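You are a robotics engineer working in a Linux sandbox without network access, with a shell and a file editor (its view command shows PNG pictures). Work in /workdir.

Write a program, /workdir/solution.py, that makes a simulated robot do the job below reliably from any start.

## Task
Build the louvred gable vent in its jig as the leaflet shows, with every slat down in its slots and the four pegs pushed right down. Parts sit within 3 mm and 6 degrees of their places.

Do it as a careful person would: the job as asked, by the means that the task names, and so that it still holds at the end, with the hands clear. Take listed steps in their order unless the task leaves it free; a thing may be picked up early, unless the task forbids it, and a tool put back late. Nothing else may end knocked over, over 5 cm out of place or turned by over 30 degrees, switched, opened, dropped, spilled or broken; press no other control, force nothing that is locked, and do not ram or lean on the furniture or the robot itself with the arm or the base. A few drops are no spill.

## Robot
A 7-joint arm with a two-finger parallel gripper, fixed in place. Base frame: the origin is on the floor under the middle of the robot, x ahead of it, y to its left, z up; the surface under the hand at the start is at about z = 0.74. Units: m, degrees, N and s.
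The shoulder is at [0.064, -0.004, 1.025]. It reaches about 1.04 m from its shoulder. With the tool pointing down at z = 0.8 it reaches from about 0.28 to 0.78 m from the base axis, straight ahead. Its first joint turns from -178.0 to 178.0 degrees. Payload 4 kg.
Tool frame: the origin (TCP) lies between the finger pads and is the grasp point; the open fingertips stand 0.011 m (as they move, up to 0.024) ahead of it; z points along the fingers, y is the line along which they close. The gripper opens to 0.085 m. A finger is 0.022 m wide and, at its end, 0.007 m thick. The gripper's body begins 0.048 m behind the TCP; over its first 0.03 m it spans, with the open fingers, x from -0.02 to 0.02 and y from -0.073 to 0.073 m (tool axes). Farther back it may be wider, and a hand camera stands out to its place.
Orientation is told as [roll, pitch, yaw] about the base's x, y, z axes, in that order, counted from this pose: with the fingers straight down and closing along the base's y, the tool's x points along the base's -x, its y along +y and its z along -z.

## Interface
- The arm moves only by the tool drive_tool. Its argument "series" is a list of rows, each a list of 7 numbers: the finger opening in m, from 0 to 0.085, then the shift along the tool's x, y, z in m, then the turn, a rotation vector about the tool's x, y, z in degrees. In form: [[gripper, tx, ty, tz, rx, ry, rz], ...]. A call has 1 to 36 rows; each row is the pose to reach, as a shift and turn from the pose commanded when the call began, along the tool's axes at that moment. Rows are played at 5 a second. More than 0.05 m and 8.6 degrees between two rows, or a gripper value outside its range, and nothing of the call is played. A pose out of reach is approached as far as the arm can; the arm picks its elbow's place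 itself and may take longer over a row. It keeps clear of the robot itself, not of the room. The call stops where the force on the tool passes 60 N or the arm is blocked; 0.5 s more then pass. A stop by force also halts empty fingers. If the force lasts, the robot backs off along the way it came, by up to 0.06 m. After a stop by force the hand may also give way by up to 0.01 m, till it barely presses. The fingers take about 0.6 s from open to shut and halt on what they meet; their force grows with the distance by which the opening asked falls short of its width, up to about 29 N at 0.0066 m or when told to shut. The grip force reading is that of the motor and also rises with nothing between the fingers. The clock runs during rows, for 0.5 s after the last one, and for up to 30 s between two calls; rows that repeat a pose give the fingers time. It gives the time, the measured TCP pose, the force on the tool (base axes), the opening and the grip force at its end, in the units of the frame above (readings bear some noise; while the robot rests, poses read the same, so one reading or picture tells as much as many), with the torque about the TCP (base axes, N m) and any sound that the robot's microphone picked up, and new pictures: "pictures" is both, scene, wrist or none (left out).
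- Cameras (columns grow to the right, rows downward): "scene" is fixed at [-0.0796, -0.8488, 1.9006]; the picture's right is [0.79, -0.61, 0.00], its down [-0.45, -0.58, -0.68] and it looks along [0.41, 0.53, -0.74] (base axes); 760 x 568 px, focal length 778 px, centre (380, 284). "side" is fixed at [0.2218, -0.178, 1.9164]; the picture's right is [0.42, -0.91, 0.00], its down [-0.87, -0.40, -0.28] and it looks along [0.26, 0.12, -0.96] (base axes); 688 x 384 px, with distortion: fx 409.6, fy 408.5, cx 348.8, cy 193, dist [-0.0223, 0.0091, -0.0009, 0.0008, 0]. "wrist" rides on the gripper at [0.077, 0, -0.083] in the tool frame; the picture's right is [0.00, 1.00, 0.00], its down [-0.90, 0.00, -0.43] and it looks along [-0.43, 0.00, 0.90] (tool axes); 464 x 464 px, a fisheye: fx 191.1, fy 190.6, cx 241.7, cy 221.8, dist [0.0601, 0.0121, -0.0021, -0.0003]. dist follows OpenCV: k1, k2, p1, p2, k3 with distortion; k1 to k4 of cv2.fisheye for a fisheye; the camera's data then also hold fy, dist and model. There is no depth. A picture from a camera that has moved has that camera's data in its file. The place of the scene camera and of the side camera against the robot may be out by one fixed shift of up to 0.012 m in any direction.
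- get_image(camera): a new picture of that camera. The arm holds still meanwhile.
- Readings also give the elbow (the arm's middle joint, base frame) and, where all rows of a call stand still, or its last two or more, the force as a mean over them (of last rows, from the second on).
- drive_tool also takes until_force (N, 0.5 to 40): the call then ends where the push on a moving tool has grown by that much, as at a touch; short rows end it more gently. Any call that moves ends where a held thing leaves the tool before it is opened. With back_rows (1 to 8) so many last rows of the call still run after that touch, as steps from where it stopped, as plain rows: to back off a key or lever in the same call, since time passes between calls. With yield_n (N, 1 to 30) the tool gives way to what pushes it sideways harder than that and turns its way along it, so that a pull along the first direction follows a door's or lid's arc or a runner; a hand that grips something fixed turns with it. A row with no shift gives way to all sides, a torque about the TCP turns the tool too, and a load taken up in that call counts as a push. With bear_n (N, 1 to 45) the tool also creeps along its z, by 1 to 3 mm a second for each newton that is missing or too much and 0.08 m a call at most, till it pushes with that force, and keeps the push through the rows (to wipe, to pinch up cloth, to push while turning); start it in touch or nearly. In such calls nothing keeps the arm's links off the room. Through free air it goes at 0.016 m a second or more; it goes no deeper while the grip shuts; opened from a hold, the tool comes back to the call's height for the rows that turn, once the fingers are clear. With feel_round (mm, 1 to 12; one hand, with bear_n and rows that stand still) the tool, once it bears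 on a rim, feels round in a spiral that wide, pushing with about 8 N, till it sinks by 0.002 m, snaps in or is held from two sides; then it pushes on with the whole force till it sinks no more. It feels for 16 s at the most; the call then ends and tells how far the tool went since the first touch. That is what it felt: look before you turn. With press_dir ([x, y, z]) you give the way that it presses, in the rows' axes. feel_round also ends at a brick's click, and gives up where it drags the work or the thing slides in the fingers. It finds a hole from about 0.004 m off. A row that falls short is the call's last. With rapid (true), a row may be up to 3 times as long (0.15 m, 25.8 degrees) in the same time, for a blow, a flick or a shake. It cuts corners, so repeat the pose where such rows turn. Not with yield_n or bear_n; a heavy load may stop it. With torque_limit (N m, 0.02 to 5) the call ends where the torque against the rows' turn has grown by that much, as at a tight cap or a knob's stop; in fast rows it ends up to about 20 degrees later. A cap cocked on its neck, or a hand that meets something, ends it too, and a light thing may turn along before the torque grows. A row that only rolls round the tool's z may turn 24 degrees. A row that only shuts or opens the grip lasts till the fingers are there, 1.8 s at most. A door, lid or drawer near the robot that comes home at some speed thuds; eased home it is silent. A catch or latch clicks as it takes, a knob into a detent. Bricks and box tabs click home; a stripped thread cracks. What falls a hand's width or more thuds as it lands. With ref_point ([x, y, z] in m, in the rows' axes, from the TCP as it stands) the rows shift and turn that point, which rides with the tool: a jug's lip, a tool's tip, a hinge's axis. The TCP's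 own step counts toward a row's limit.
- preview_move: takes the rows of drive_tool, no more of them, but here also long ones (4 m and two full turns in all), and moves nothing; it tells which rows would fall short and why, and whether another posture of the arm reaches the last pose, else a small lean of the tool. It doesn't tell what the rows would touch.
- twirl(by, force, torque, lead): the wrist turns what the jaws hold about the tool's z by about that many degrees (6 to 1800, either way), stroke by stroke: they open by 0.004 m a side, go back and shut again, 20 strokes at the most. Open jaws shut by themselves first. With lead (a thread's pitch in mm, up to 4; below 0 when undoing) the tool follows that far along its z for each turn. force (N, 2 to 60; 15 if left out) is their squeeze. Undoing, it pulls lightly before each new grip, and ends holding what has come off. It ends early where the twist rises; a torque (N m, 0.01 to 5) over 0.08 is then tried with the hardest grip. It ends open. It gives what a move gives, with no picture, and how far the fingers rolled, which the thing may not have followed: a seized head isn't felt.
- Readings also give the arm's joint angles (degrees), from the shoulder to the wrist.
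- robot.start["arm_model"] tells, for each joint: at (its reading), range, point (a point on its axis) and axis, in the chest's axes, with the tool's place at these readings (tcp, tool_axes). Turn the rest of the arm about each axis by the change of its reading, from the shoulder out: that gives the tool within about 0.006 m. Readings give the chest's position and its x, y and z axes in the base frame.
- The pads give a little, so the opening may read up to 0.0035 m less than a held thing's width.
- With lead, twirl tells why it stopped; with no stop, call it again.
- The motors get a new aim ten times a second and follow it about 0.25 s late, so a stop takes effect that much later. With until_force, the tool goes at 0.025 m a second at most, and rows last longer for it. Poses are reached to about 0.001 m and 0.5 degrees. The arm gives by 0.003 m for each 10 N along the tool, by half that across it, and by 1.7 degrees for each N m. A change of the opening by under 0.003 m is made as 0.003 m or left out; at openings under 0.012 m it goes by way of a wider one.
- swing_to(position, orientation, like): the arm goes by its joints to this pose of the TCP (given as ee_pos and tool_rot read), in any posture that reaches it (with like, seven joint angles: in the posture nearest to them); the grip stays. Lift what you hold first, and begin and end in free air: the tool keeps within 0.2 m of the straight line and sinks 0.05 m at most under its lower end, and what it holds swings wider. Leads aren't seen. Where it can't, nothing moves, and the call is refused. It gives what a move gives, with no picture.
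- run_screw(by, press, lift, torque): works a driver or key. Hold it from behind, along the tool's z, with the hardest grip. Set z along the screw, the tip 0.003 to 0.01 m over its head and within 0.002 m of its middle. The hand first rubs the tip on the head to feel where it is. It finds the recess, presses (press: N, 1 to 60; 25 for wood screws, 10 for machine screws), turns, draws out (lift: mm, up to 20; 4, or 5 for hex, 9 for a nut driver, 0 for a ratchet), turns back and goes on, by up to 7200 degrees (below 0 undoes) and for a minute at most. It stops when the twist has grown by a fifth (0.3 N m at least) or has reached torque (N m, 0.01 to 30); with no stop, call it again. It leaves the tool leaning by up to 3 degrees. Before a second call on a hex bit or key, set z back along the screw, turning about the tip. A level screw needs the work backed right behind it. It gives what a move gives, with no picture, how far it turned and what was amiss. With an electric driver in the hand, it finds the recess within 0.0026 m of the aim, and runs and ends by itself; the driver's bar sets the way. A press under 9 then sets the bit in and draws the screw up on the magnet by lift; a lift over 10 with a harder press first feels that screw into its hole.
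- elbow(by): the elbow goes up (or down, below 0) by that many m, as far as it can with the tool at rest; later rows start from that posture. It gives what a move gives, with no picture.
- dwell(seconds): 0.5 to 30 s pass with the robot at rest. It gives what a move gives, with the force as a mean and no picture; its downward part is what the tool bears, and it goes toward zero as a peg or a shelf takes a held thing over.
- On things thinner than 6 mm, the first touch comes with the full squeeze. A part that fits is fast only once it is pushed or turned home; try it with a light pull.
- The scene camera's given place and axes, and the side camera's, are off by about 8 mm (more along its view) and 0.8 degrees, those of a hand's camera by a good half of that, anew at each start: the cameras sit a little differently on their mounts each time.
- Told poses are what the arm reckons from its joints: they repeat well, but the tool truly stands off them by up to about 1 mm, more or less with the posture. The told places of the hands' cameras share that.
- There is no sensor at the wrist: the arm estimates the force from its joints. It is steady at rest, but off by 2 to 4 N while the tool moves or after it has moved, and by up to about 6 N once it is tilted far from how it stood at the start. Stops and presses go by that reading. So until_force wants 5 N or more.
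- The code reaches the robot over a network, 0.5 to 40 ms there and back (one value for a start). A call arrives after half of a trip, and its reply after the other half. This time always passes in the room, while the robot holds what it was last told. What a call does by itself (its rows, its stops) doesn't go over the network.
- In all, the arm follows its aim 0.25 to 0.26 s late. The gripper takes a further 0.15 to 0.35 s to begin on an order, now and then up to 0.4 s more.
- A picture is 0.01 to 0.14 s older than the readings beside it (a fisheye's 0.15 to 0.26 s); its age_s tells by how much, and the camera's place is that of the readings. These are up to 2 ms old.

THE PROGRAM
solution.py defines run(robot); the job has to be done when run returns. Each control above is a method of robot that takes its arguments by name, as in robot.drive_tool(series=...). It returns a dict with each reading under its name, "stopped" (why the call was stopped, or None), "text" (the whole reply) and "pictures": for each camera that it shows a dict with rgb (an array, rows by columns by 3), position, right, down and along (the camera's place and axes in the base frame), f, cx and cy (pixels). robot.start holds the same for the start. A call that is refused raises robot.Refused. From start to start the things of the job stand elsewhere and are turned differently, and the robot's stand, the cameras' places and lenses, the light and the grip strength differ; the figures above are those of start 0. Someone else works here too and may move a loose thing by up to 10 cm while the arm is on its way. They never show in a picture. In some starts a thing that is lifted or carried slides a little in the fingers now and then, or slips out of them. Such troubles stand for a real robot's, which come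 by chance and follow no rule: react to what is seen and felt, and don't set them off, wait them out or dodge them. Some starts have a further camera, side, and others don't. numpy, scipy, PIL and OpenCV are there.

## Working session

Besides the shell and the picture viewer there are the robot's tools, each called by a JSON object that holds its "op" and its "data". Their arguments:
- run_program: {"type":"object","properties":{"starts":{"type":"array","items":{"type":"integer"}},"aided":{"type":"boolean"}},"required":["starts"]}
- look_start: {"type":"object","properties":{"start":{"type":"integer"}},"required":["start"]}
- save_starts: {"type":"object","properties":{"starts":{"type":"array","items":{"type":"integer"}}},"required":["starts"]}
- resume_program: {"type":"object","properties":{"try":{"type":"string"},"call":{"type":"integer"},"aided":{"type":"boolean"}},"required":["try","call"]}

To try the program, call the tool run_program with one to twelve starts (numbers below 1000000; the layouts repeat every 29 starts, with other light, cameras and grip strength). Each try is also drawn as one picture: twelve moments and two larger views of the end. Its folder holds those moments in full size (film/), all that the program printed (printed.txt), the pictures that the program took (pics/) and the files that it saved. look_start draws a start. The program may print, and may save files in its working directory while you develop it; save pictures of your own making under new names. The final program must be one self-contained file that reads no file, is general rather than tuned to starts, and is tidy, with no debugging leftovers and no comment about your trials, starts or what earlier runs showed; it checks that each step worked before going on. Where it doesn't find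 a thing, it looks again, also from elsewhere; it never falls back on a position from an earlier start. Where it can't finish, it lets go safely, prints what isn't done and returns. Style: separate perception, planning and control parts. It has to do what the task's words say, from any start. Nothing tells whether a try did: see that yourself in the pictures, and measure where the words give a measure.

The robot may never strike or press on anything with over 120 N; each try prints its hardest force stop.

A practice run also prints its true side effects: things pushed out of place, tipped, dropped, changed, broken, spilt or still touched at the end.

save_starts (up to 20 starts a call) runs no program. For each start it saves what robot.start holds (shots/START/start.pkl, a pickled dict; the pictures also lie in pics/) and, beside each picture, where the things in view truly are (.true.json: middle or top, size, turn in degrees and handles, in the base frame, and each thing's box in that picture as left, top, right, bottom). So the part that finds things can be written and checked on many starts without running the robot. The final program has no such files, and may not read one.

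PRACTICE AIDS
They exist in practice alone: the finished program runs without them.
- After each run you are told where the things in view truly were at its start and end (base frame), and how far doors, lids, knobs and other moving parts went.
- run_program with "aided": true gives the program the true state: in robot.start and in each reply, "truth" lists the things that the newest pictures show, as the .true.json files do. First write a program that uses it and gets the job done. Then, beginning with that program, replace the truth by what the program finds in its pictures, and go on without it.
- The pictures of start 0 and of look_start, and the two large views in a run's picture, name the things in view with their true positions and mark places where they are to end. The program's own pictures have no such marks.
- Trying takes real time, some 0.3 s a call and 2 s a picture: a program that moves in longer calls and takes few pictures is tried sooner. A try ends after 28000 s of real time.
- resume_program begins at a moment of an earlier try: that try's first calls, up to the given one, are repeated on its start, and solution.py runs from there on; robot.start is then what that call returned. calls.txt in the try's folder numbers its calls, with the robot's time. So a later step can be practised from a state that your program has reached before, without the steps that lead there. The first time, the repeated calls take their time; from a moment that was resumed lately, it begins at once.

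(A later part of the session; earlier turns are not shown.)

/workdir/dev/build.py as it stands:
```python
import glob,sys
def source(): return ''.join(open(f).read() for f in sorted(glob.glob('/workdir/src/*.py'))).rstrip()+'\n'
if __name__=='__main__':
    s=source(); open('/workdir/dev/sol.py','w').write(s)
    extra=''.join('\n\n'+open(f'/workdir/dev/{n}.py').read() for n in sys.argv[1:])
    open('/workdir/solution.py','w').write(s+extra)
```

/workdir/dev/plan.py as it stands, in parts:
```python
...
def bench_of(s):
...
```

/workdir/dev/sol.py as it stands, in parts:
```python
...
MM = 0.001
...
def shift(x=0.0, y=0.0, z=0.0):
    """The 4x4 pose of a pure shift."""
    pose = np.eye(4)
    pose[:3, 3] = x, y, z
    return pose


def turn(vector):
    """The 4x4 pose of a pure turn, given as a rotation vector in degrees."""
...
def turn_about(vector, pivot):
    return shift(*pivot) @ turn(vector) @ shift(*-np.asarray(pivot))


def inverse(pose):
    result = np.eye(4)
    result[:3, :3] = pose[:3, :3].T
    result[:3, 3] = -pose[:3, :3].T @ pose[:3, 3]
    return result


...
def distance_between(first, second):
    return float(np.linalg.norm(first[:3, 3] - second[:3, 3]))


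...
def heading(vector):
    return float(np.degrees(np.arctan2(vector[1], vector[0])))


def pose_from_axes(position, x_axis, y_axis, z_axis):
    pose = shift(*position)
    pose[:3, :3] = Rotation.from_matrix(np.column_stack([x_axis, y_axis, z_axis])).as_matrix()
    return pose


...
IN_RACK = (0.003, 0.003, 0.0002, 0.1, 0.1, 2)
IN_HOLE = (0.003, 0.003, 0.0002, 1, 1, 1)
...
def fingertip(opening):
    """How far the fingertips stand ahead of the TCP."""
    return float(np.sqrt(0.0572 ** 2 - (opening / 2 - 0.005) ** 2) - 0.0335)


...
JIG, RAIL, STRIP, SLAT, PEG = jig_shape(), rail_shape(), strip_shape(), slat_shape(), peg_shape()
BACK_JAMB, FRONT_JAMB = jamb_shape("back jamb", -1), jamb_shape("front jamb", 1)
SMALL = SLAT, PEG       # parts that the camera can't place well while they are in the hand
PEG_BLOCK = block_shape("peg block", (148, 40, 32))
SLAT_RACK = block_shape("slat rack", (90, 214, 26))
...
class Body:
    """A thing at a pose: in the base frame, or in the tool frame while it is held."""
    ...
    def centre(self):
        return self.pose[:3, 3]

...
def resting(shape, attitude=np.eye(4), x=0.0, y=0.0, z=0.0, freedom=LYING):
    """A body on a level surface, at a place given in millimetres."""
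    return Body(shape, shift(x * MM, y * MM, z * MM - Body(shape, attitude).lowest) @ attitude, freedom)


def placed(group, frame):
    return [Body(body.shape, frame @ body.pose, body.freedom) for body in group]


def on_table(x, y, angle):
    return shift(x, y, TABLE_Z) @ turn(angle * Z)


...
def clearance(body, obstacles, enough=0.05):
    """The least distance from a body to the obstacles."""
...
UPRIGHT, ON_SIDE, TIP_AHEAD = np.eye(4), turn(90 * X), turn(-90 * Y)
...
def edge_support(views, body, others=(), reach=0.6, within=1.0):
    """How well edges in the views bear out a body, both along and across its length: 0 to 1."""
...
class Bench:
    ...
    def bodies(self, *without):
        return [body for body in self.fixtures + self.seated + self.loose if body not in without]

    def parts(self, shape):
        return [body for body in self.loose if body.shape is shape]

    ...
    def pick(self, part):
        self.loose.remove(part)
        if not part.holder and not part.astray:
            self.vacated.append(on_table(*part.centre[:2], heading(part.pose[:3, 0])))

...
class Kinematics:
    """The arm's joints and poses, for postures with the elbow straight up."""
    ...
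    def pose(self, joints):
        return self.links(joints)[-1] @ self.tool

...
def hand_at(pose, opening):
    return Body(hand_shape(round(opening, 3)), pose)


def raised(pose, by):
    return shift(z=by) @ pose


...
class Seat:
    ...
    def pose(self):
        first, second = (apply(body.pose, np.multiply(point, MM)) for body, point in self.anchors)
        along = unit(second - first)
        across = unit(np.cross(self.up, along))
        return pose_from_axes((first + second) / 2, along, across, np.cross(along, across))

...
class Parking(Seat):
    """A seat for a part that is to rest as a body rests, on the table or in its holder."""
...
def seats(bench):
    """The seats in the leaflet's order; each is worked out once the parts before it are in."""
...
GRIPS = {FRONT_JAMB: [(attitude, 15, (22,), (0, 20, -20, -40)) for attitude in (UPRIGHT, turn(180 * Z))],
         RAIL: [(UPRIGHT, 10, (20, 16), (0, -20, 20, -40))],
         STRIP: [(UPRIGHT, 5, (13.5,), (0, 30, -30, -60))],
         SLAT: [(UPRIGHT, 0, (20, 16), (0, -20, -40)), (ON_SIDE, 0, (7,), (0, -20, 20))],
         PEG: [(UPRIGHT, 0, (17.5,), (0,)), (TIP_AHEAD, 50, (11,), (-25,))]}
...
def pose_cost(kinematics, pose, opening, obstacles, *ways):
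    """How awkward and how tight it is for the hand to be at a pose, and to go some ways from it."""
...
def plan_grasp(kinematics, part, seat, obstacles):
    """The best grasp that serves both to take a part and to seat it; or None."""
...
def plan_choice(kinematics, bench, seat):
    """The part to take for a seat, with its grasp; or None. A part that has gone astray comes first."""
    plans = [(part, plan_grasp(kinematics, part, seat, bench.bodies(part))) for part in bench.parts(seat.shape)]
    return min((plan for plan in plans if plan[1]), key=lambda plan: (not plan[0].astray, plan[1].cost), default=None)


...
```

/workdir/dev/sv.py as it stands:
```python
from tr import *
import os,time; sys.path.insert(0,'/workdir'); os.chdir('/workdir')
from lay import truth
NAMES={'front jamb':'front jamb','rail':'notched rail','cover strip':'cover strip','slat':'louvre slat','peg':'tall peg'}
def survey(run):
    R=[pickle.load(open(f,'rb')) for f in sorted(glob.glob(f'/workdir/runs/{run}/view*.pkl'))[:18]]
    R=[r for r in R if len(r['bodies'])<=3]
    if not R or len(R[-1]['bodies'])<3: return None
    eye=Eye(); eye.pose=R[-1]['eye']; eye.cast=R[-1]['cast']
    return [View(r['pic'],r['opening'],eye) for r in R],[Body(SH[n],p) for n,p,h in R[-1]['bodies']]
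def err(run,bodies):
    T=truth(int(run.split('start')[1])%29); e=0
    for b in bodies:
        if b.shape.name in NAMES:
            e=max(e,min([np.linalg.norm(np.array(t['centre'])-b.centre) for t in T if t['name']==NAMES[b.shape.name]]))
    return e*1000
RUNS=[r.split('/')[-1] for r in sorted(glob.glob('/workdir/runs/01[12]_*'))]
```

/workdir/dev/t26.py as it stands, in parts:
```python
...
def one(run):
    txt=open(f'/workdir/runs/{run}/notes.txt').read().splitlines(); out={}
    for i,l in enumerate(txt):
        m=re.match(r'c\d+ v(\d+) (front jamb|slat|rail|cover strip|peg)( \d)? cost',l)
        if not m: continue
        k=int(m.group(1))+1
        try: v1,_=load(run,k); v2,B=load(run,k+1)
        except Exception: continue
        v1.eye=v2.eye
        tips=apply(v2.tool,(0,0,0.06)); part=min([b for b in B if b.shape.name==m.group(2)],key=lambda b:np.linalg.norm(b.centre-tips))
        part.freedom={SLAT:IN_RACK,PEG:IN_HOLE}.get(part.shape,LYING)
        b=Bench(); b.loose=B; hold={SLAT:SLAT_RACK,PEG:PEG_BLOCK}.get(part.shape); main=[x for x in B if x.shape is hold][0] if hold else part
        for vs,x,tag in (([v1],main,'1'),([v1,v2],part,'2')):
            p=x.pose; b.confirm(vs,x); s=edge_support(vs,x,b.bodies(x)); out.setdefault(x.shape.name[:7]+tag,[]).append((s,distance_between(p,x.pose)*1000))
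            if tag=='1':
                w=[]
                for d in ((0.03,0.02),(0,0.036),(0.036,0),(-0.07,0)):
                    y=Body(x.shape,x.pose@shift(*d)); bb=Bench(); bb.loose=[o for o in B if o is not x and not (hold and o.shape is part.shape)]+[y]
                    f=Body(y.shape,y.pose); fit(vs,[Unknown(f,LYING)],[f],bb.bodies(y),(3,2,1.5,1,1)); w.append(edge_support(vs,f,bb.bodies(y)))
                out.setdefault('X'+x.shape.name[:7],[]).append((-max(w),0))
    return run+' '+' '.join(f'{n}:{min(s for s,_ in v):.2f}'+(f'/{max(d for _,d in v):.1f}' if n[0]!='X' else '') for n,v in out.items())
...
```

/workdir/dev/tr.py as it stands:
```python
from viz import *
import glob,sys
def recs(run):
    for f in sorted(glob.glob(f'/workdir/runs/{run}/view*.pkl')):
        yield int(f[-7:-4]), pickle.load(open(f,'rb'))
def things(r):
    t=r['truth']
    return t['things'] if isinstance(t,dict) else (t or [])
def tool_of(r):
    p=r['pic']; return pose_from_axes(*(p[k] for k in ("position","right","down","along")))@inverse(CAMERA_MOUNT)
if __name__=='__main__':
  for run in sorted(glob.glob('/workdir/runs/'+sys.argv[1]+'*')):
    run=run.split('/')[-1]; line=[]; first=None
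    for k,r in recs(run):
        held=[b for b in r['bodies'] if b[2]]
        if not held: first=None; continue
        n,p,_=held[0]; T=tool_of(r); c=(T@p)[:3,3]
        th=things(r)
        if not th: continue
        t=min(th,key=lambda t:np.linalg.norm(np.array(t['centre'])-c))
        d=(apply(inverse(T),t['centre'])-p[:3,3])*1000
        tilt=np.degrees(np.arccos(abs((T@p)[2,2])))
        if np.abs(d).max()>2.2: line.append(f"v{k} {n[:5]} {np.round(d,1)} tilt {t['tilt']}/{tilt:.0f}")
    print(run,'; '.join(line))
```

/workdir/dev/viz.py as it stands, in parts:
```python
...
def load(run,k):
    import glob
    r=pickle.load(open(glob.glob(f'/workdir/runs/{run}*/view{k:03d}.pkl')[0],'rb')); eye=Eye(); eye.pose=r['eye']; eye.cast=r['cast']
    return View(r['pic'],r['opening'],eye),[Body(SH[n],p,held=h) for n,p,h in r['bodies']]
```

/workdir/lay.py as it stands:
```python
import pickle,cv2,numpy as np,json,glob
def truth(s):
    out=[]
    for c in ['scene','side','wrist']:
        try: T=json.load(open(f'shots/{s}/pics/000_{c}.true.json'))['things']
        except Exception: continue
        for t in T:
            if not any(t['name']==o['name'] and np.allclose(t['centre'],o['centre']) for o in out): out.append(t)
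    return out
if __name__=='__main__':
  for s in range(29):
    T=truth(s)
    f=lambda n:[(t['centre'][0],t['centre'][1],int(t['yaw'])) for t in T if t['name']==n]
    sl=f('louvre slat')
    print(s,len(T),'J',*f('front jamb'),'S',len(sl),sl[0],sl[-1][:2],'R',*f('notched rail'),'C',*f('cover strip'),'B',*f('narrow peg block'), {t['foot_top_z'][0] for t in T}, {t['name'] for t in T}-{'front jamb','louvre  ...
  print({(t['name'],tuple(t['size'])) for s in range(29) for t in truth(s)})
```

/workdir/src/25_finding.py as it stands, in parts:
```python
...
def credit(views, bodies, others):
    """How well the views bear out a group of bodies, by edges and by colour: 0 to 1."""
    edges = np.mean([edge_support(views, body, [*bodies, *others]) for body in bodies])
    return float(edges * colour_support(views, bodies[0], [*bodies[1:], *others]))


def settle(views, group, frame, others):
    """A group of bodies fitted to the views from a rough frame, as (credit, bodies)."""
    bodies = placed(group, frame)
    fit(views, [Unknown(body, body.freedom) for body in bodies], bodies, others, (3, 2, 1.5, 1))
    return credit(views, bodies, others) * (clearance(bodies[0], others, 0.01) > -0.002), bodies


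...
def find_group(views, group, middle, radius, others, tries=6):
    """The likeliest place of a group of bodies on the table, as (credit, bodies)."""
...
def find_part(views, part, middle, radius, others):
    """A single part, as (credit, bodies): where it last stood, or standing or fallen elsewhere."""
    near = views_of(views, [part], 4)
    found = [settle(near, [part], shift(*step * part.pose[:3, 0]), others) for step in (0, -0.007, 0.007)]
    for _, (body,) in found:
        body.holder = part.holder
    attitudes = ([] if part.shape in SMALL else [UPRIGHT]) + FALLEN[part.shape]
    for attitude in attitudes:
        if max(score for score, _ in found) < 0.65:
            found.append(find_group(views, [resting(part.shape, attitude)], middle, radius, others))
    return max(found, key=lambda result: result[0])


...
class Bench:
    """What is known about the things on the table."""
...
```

View /workdir/v/a.png

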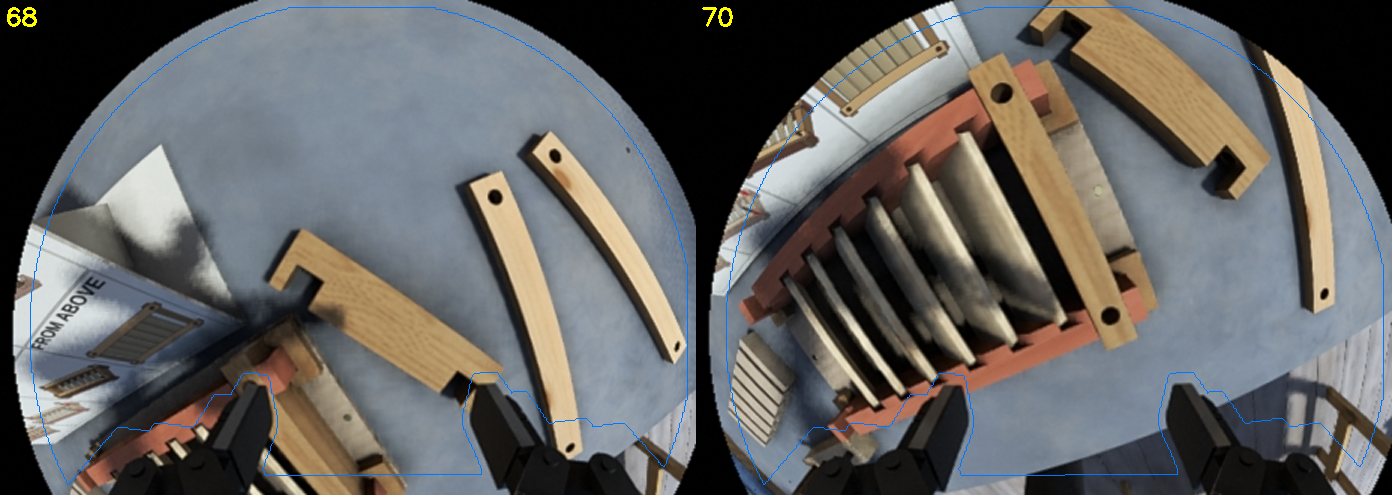

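```bash
cd /workdir/dev; cat > t28.py <<'E'
from plan import *
from scipy.spatial import ConvexHull
TEETH={RAIL:(95.05,7,-22),FRONT_JAMB:(158.2,-1,11.5)}
def rolls(K,part,obst,why=None):
    side=np.sign(part.pose[2,1]); x,y,z=TEETH[part.shape]; best=(np.inf,None)
    pivot=np.array([0,-12*side,-25])*MM
    for end,lean,flip in itertools.product((-1,1),(45,35,55,25),(-1,1)):
        d=-side*Y*np.cos(np.radians(lean))-Z*np.sin(np.radians(lean))
        hold=pose_from_axes(np.array([end*x,side*y,z])*MM,np.cross(flip*X,d),flip*X,d)@shift(z=-fingertip(0.011))
        ms=[raised(part.pose@turn_about(a*-side*X,pivot),0.002*a/76) for a in (0,38,76)]
        assert ms[-1][2,2]>0.9
        c=max(pose_cost(K,m@hold,0.019,obst,-0.04*(m@hold)[:3,2]) for m in ms)
        if clearance(hand_at(hold,0.019),[Body(part.shape,np.eye(4))],0.01)<0.0003: c=np.inf
        if clearance(Body(part.shape,ms[-1]),obst,0.01)<0.003: c=np.inf
        if c<best[0]: best=(c,(end,lean,flip))
    return best
GRIPS[RAIL].append((ON_SIDE,10,(18,),(0,-20,20))); GRIPS[FRONT_JAMB]+=[(a@s,10,(18,),(0,-20,20)) for a in (UPRIGHT,turn(180*Z)) for s in (ON_SIDE,inverse(ON_SIDE))]
def one(s):
    K=Kinematics(pickle.load(open(f'/workdir/shots/{s}/start.pkl','rb'))); b=bench_of(s); out=[]; rng=np.random.default_rng(s)
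    for seat in seats(b):
        if seat.shape is STRIP: break
        c=plan_choice(K,b,seat); part=c[0] if c else b.parts(seat.shape)[0]; b.pick(part)
        if part.shape in TEETH:
            for side in (-1,1):
                fr=on_table(*part.centre[:2],heading(part.pose[:3,0])+rng.uniform(-10,10))@shift(y=-0.03*side)
                att=turn(90*side*X); ly,=placed([resting(part.shape,att)],fr)
                if clearance(ly,b.bodies())<0: out.append('--'); continue
                c,o=rolls(K,ly,b.bodies())
                if o: out.append('ok'); continue
                n=0
                for f in b.vacated:
                    for dx,dy,a in itertools.product((0,-0.05,0.05),(0,-0.03,0.03),(0,180,20,-20,160,200)):
                        p,=placed([resting(part.shape,att)],f@shift(dx,dy)@turn(a*Z))
                        if n<3 and clearance(p,b.bodies())>0.012 and rolls(K,p,b.bodies())[1] and plan_grasp(K,ly,Parking(p),b.bodies()): n+=1
                out.append(f'm{n}')
            out.append('|')
        b.seated.append(Body(seat.shape,seat.pose))
    return f'{s} '+' '.join(out)
with Pool(2) as p:
    for l in p.imap(one,range(29)): print(l,flush=True)
E
OMP_NUM_THREADS=1 OPENBLAS_NUM_THREADS=1 timeout 560 python3 t28.py
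```

```text
0 -- m3 | -- -- | ok -- |
1 m1 -- | -- -- | -- m3 |
2 ok ok | -- m3 | -- ok |
3 ok ok | m0 -- | ok m3 |
4 -- ok | -- -- | m3 -- |
5 m3 -- | -- m1 | m3 m3 |
6 ok -- | -- -- | m3 -- |
7 -- ok | -- m3 | -- -- |
8 m3 ok | -- m3 | m0 m0 |
9 m3 m3 | -- m0 | -- ok |
10 -- m2 | m0 -- | ok -- |
11 -- ok | m3 -- | ok -- |
12 ok ok | -- -- | ok -- |
13 -- m3 | -- -- | ok -- |
14 -- ok | -- m3 | m3 -- |
15 m3 ok | -- -- | m3 m3 |
16 m3 m3 | m0 -- | ok -- |
17 -- m2 | -- -- | ok -- |
18 -- m3 | -- -- | m3 -- |
19 -- ok | -- -- | -- m3 |
20 m3 ok | ok -- | -- m3 |
21 -- ok | -- -- | ok -- |
22 m1 m0 | -- -- | -- ok |
23 ok -- | -- m3 | -- m3 |
24 -- m3 | -- m3 | m3 m3 |
25 m0 -- | -- -- | -- ok |
26 m3 m3 | -- -- | m3 -- |
27 -- ok | m3 -- | m3 -- |
28 -- -- | -- -- | ok -- |
```

```bash
cd /workdir; python3 - <<'E'
p='/workdir/src/25_finding.py'; s=open(p).read()
s=s.replace('''    return credit(views, bodies, others) * (clearance(bodies[0], others, 0.01) > -0.002), bodies
''','''    bodies[0].holder = group[0].holder
    room = clearance(bodies[0], [other for other in others if other is not group[0].holder], 0.01)
    return credit(views, bodies, others) * (room > -0.002), bodies
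''')
s=s.replace('''    for _, (body,) in found:
        body.holder = part.holder
''','')
s=s.replace('''            found.append(find_group(views, [resting(part.shape, attitude)], middle, radius, others))
''','''            score, bodies = find_group(views, [resting(part.shape, attitude)], middle, radius, others)
            found.append((score if attitude is UPRIGHT else score - 0.15, bodies))
''')
open(p,'w').write(s)
E
cd dev; python3 build.py; cat > t29.py <<'E'
from sv import *
def bench_at(run,k):
    v,B=load(run,k); b=Bench(); b.missing=[]; b.jig=B[0]; b.fixtures=B[:2]
    for x in B[2:]:
        if x.held: continue
        (b.seated if x.centre[2]>0.7765 and x.shape not in (PEG,) or x.shape is BACK_JAMB else b.loose).append(x)
    for x in b.loose:
        if x.shape in SMALL: x.holder=b.parts(SLAT_RACK if x.shape is SLAT else PEG_BLOCK)[0]; x.freedom=IN_RACK if x.shape is SLAT else IN_HOLE
    return b
if __name__=='__main__':
  # present against absent riders, in the look-around views
  import re
  for d in sorted(glob.glob('/workdir/runs/013_*')):
    run=d.split('/')[-1]; b0=bench_at(run,15); res={}
    for m in re.finditer(r'v(\d+) LOOK (\w+)',open(d+'/notes.txt').read()):
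        k=int(m.group(1)); V=[load(run,j)[0] for j in range(k+1,k+5)]; b=bench_at(run,k+4); sh=SLAT if m.group(2)=='slat' else PEG
        for x in b0.parts(sh):
            same=[y for y in b.parts(sh) if distance_between(x.pose,y.pose)<0.01]; y=same[0] if same else x
            if not same: y.holder=b.parts(y.holder.shape)[0]
            sc,(f,)=settle(V,[y],np.eye(4),b.bodies(y)); res.setdefault((sh.name,bool(same)),[]).append((sc,edge_support(V,f,b.bodies(y))))
    print(run,{k:(np.min(v,0) if k[1] else np.max(v,0)).round(2).tolist() for k,v in sorted(res.items())})
E
python3 t29.py
```

```text
013_start120 {('peg', False): [0.34, 0.43], ('peg', True): [0.73, 0.77], ('slat', False): [0.23, 0.41], ('slat', True): [0.71, 0.82]}
013_start121 {('peg', False): [0.3, 0.39], ('peg', True): [0.59, 0.72], ('slat', False): [0.13, 0.29], ('slat', True): [0.78, 0.86]}
013_start122 {('peg', False): [0.2, 0.27], ('peg', True): [0.74, 0.77], ('slat', False): [0.13, 0.21], ('slat', True): [0.73, 0.86]}
013_start123 {('peg', False): [0.27, 0.39], ('peg', True): [0.53, 0.59], ('slat', False): [0.14, 0.32], ('slat', True): [0.71, 0.81]}
013_start124 {('peg', False): [0.29, 0.43], ('peg', True): [0.65, 0.68], ('slat', False): [0.25, 0.39], ('slat', True): [0.68, 0.82]}
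013_start125 {('peg', False): [0.4, 0.57], ('peg', True): [0.74, 0.8], ('slat', False): [0.28, 0.52], ('slat', True): [0.82, 0.85]}
013_start126 {('peg', False): [0.14, 0.23], ('peg', True): [0.7, 0.78], ('slat', False): [0.17, 0.3], ('slat', True): [0.61, 0.8]}
013_start129 {('peg', False): [0.27, 0.32], ('peg', True): [0.52, 0.55], ('slat', False): [0.09, 0.19], ('slat', True): [0.58, 0.71]}
013_start130 {('slat', False): [0.26, 0.44], ('slat', True): [0.65, 0.76]}
013_start135 {('slat', False): [0.16, 0.28], ('slat', True): [0.73, 0.82]}
013_start142 {('peg', False): [0.3, 0.39], ('peg', True): [0.71, 0.8], ('slat', False): [0.16, 0.31], ('slat', True): [0.73, 0.81]}
013_start146 {('peg', False): [0.23, 0.32], ('peg', True): [0.67, 0.72], ('slat', False): [0.19, 0.29], ('slat', True): [0.66, 0.82]}
```

```bash
cd /workdir; cat runs/013_*/notes.txt | awk '$3=="confirm"{n=$4; i=5; if($5!~/^[0-9]/){n=$4"_"$5;i=6}; k=n" views"$i; s=$(i+1); if($(i+2)!="NO"){ if(!(k in m)||s<m[k])m[k]=s; c[k]++}} END{for(k in m)print k,c[k],m[k]}' | sort; grep -h pressed runs/013_*/notes.txt | awk '{print $4}' | sort -n | sed -n '1p;5p;60p;$p' | tr '\n' ' '; echo; grep -h "seated" runs/013_*/notes.txt | awk '{print $4}' | sort -n | head -3| tr '\n' ' '; echo;  grep -h "seated" runs/013_*/notes.txt | tr -d '[]|' | awk '{d=sqrt($5*$5+$6*$6+$7*$7); a=sqrt($8*$8+$9*$9+$10*$10); if(d>D)D=d; if(a>A)A=a} END{print D,A}'; for r in runs/013_*; do awk -v r=$r '/ cost /{lab=$3" "$4" "$5; n=0} $3=="down"{n++; if(n>1||$4>16) print r,lab,n,$4}' $r/notes.txt; done
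```

```text
cover_strip views1 23 0.948
cover_strip views2 20 0.974
cover_strip views4 6 0.97
front_jamb views1 12 0.843
front_jamb views2 12 0.853
peg views2 40 0.602
peg views4 65 0.552
peg_block views1 40 0.893
peg_block views4 22 0.769
rail views1 23 0.92
rail views2 23 0.95
rail views4 5 0.947
slat views2 72 0.679
slat views4 62 0.712
slat_rack views1 72 0.681
slat_rack views4 28 0.735
-1.26 -0.808 0.229 1.14 
0.827 0.878 0.881 
1.9105 0.579137
runs/013_start122 front jamb front 2 0.222
runs/013_start146 rail 1 rail 1 25.9
runs/013_start146 rail 1 rail 2 25.6
runs/013_start146 rail 1 rail 3 1.05
```

```bash
cd /workdir; ls; ls dev dev/src; wc -l dev/src/*.py solution.py
```

```text
dev
lay.py
pics
runs
shots
solution.py
src
start0
v
dev:
__pycache__
build.py
cal19.pkl
cal3.pkl
cal7.pkl
cam0.py
geo.py
kin.py
mont.py
plan.py
show.py
sol.py
src_v1
sv.py
t1.py
t10.py
t11.py
t12.py
t13.py
t14.py
t15.py
t16.py
t17.py
t2.py
t20.py
t21.py
t22.py
t23.py
t24.py
t25.py
t26.py
t27.py
t28.py
t29.py
t3.py
t4.py
t5.py
t6.py
t7.py
t8.py
t9.py
tr.py
viz.py
x_base.py
x_dev.py
x_land.py
x_look.py
x_peg.py
x_survey.py
 1656 solution.py
 1656 totalls: cannot access 'dev/src': No such file or directory
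wc: 'dev/src/*.py': No such file or directory
```

```bash
cd /workdir/dev; cat src/00*.py src/10*.py src/20*.py
```

```text
cat: 'src/00*.py': No such file or directory
cat: 'src/10*.py': No such file or directory
cat: 'src/20*.py': No such file or directory
```

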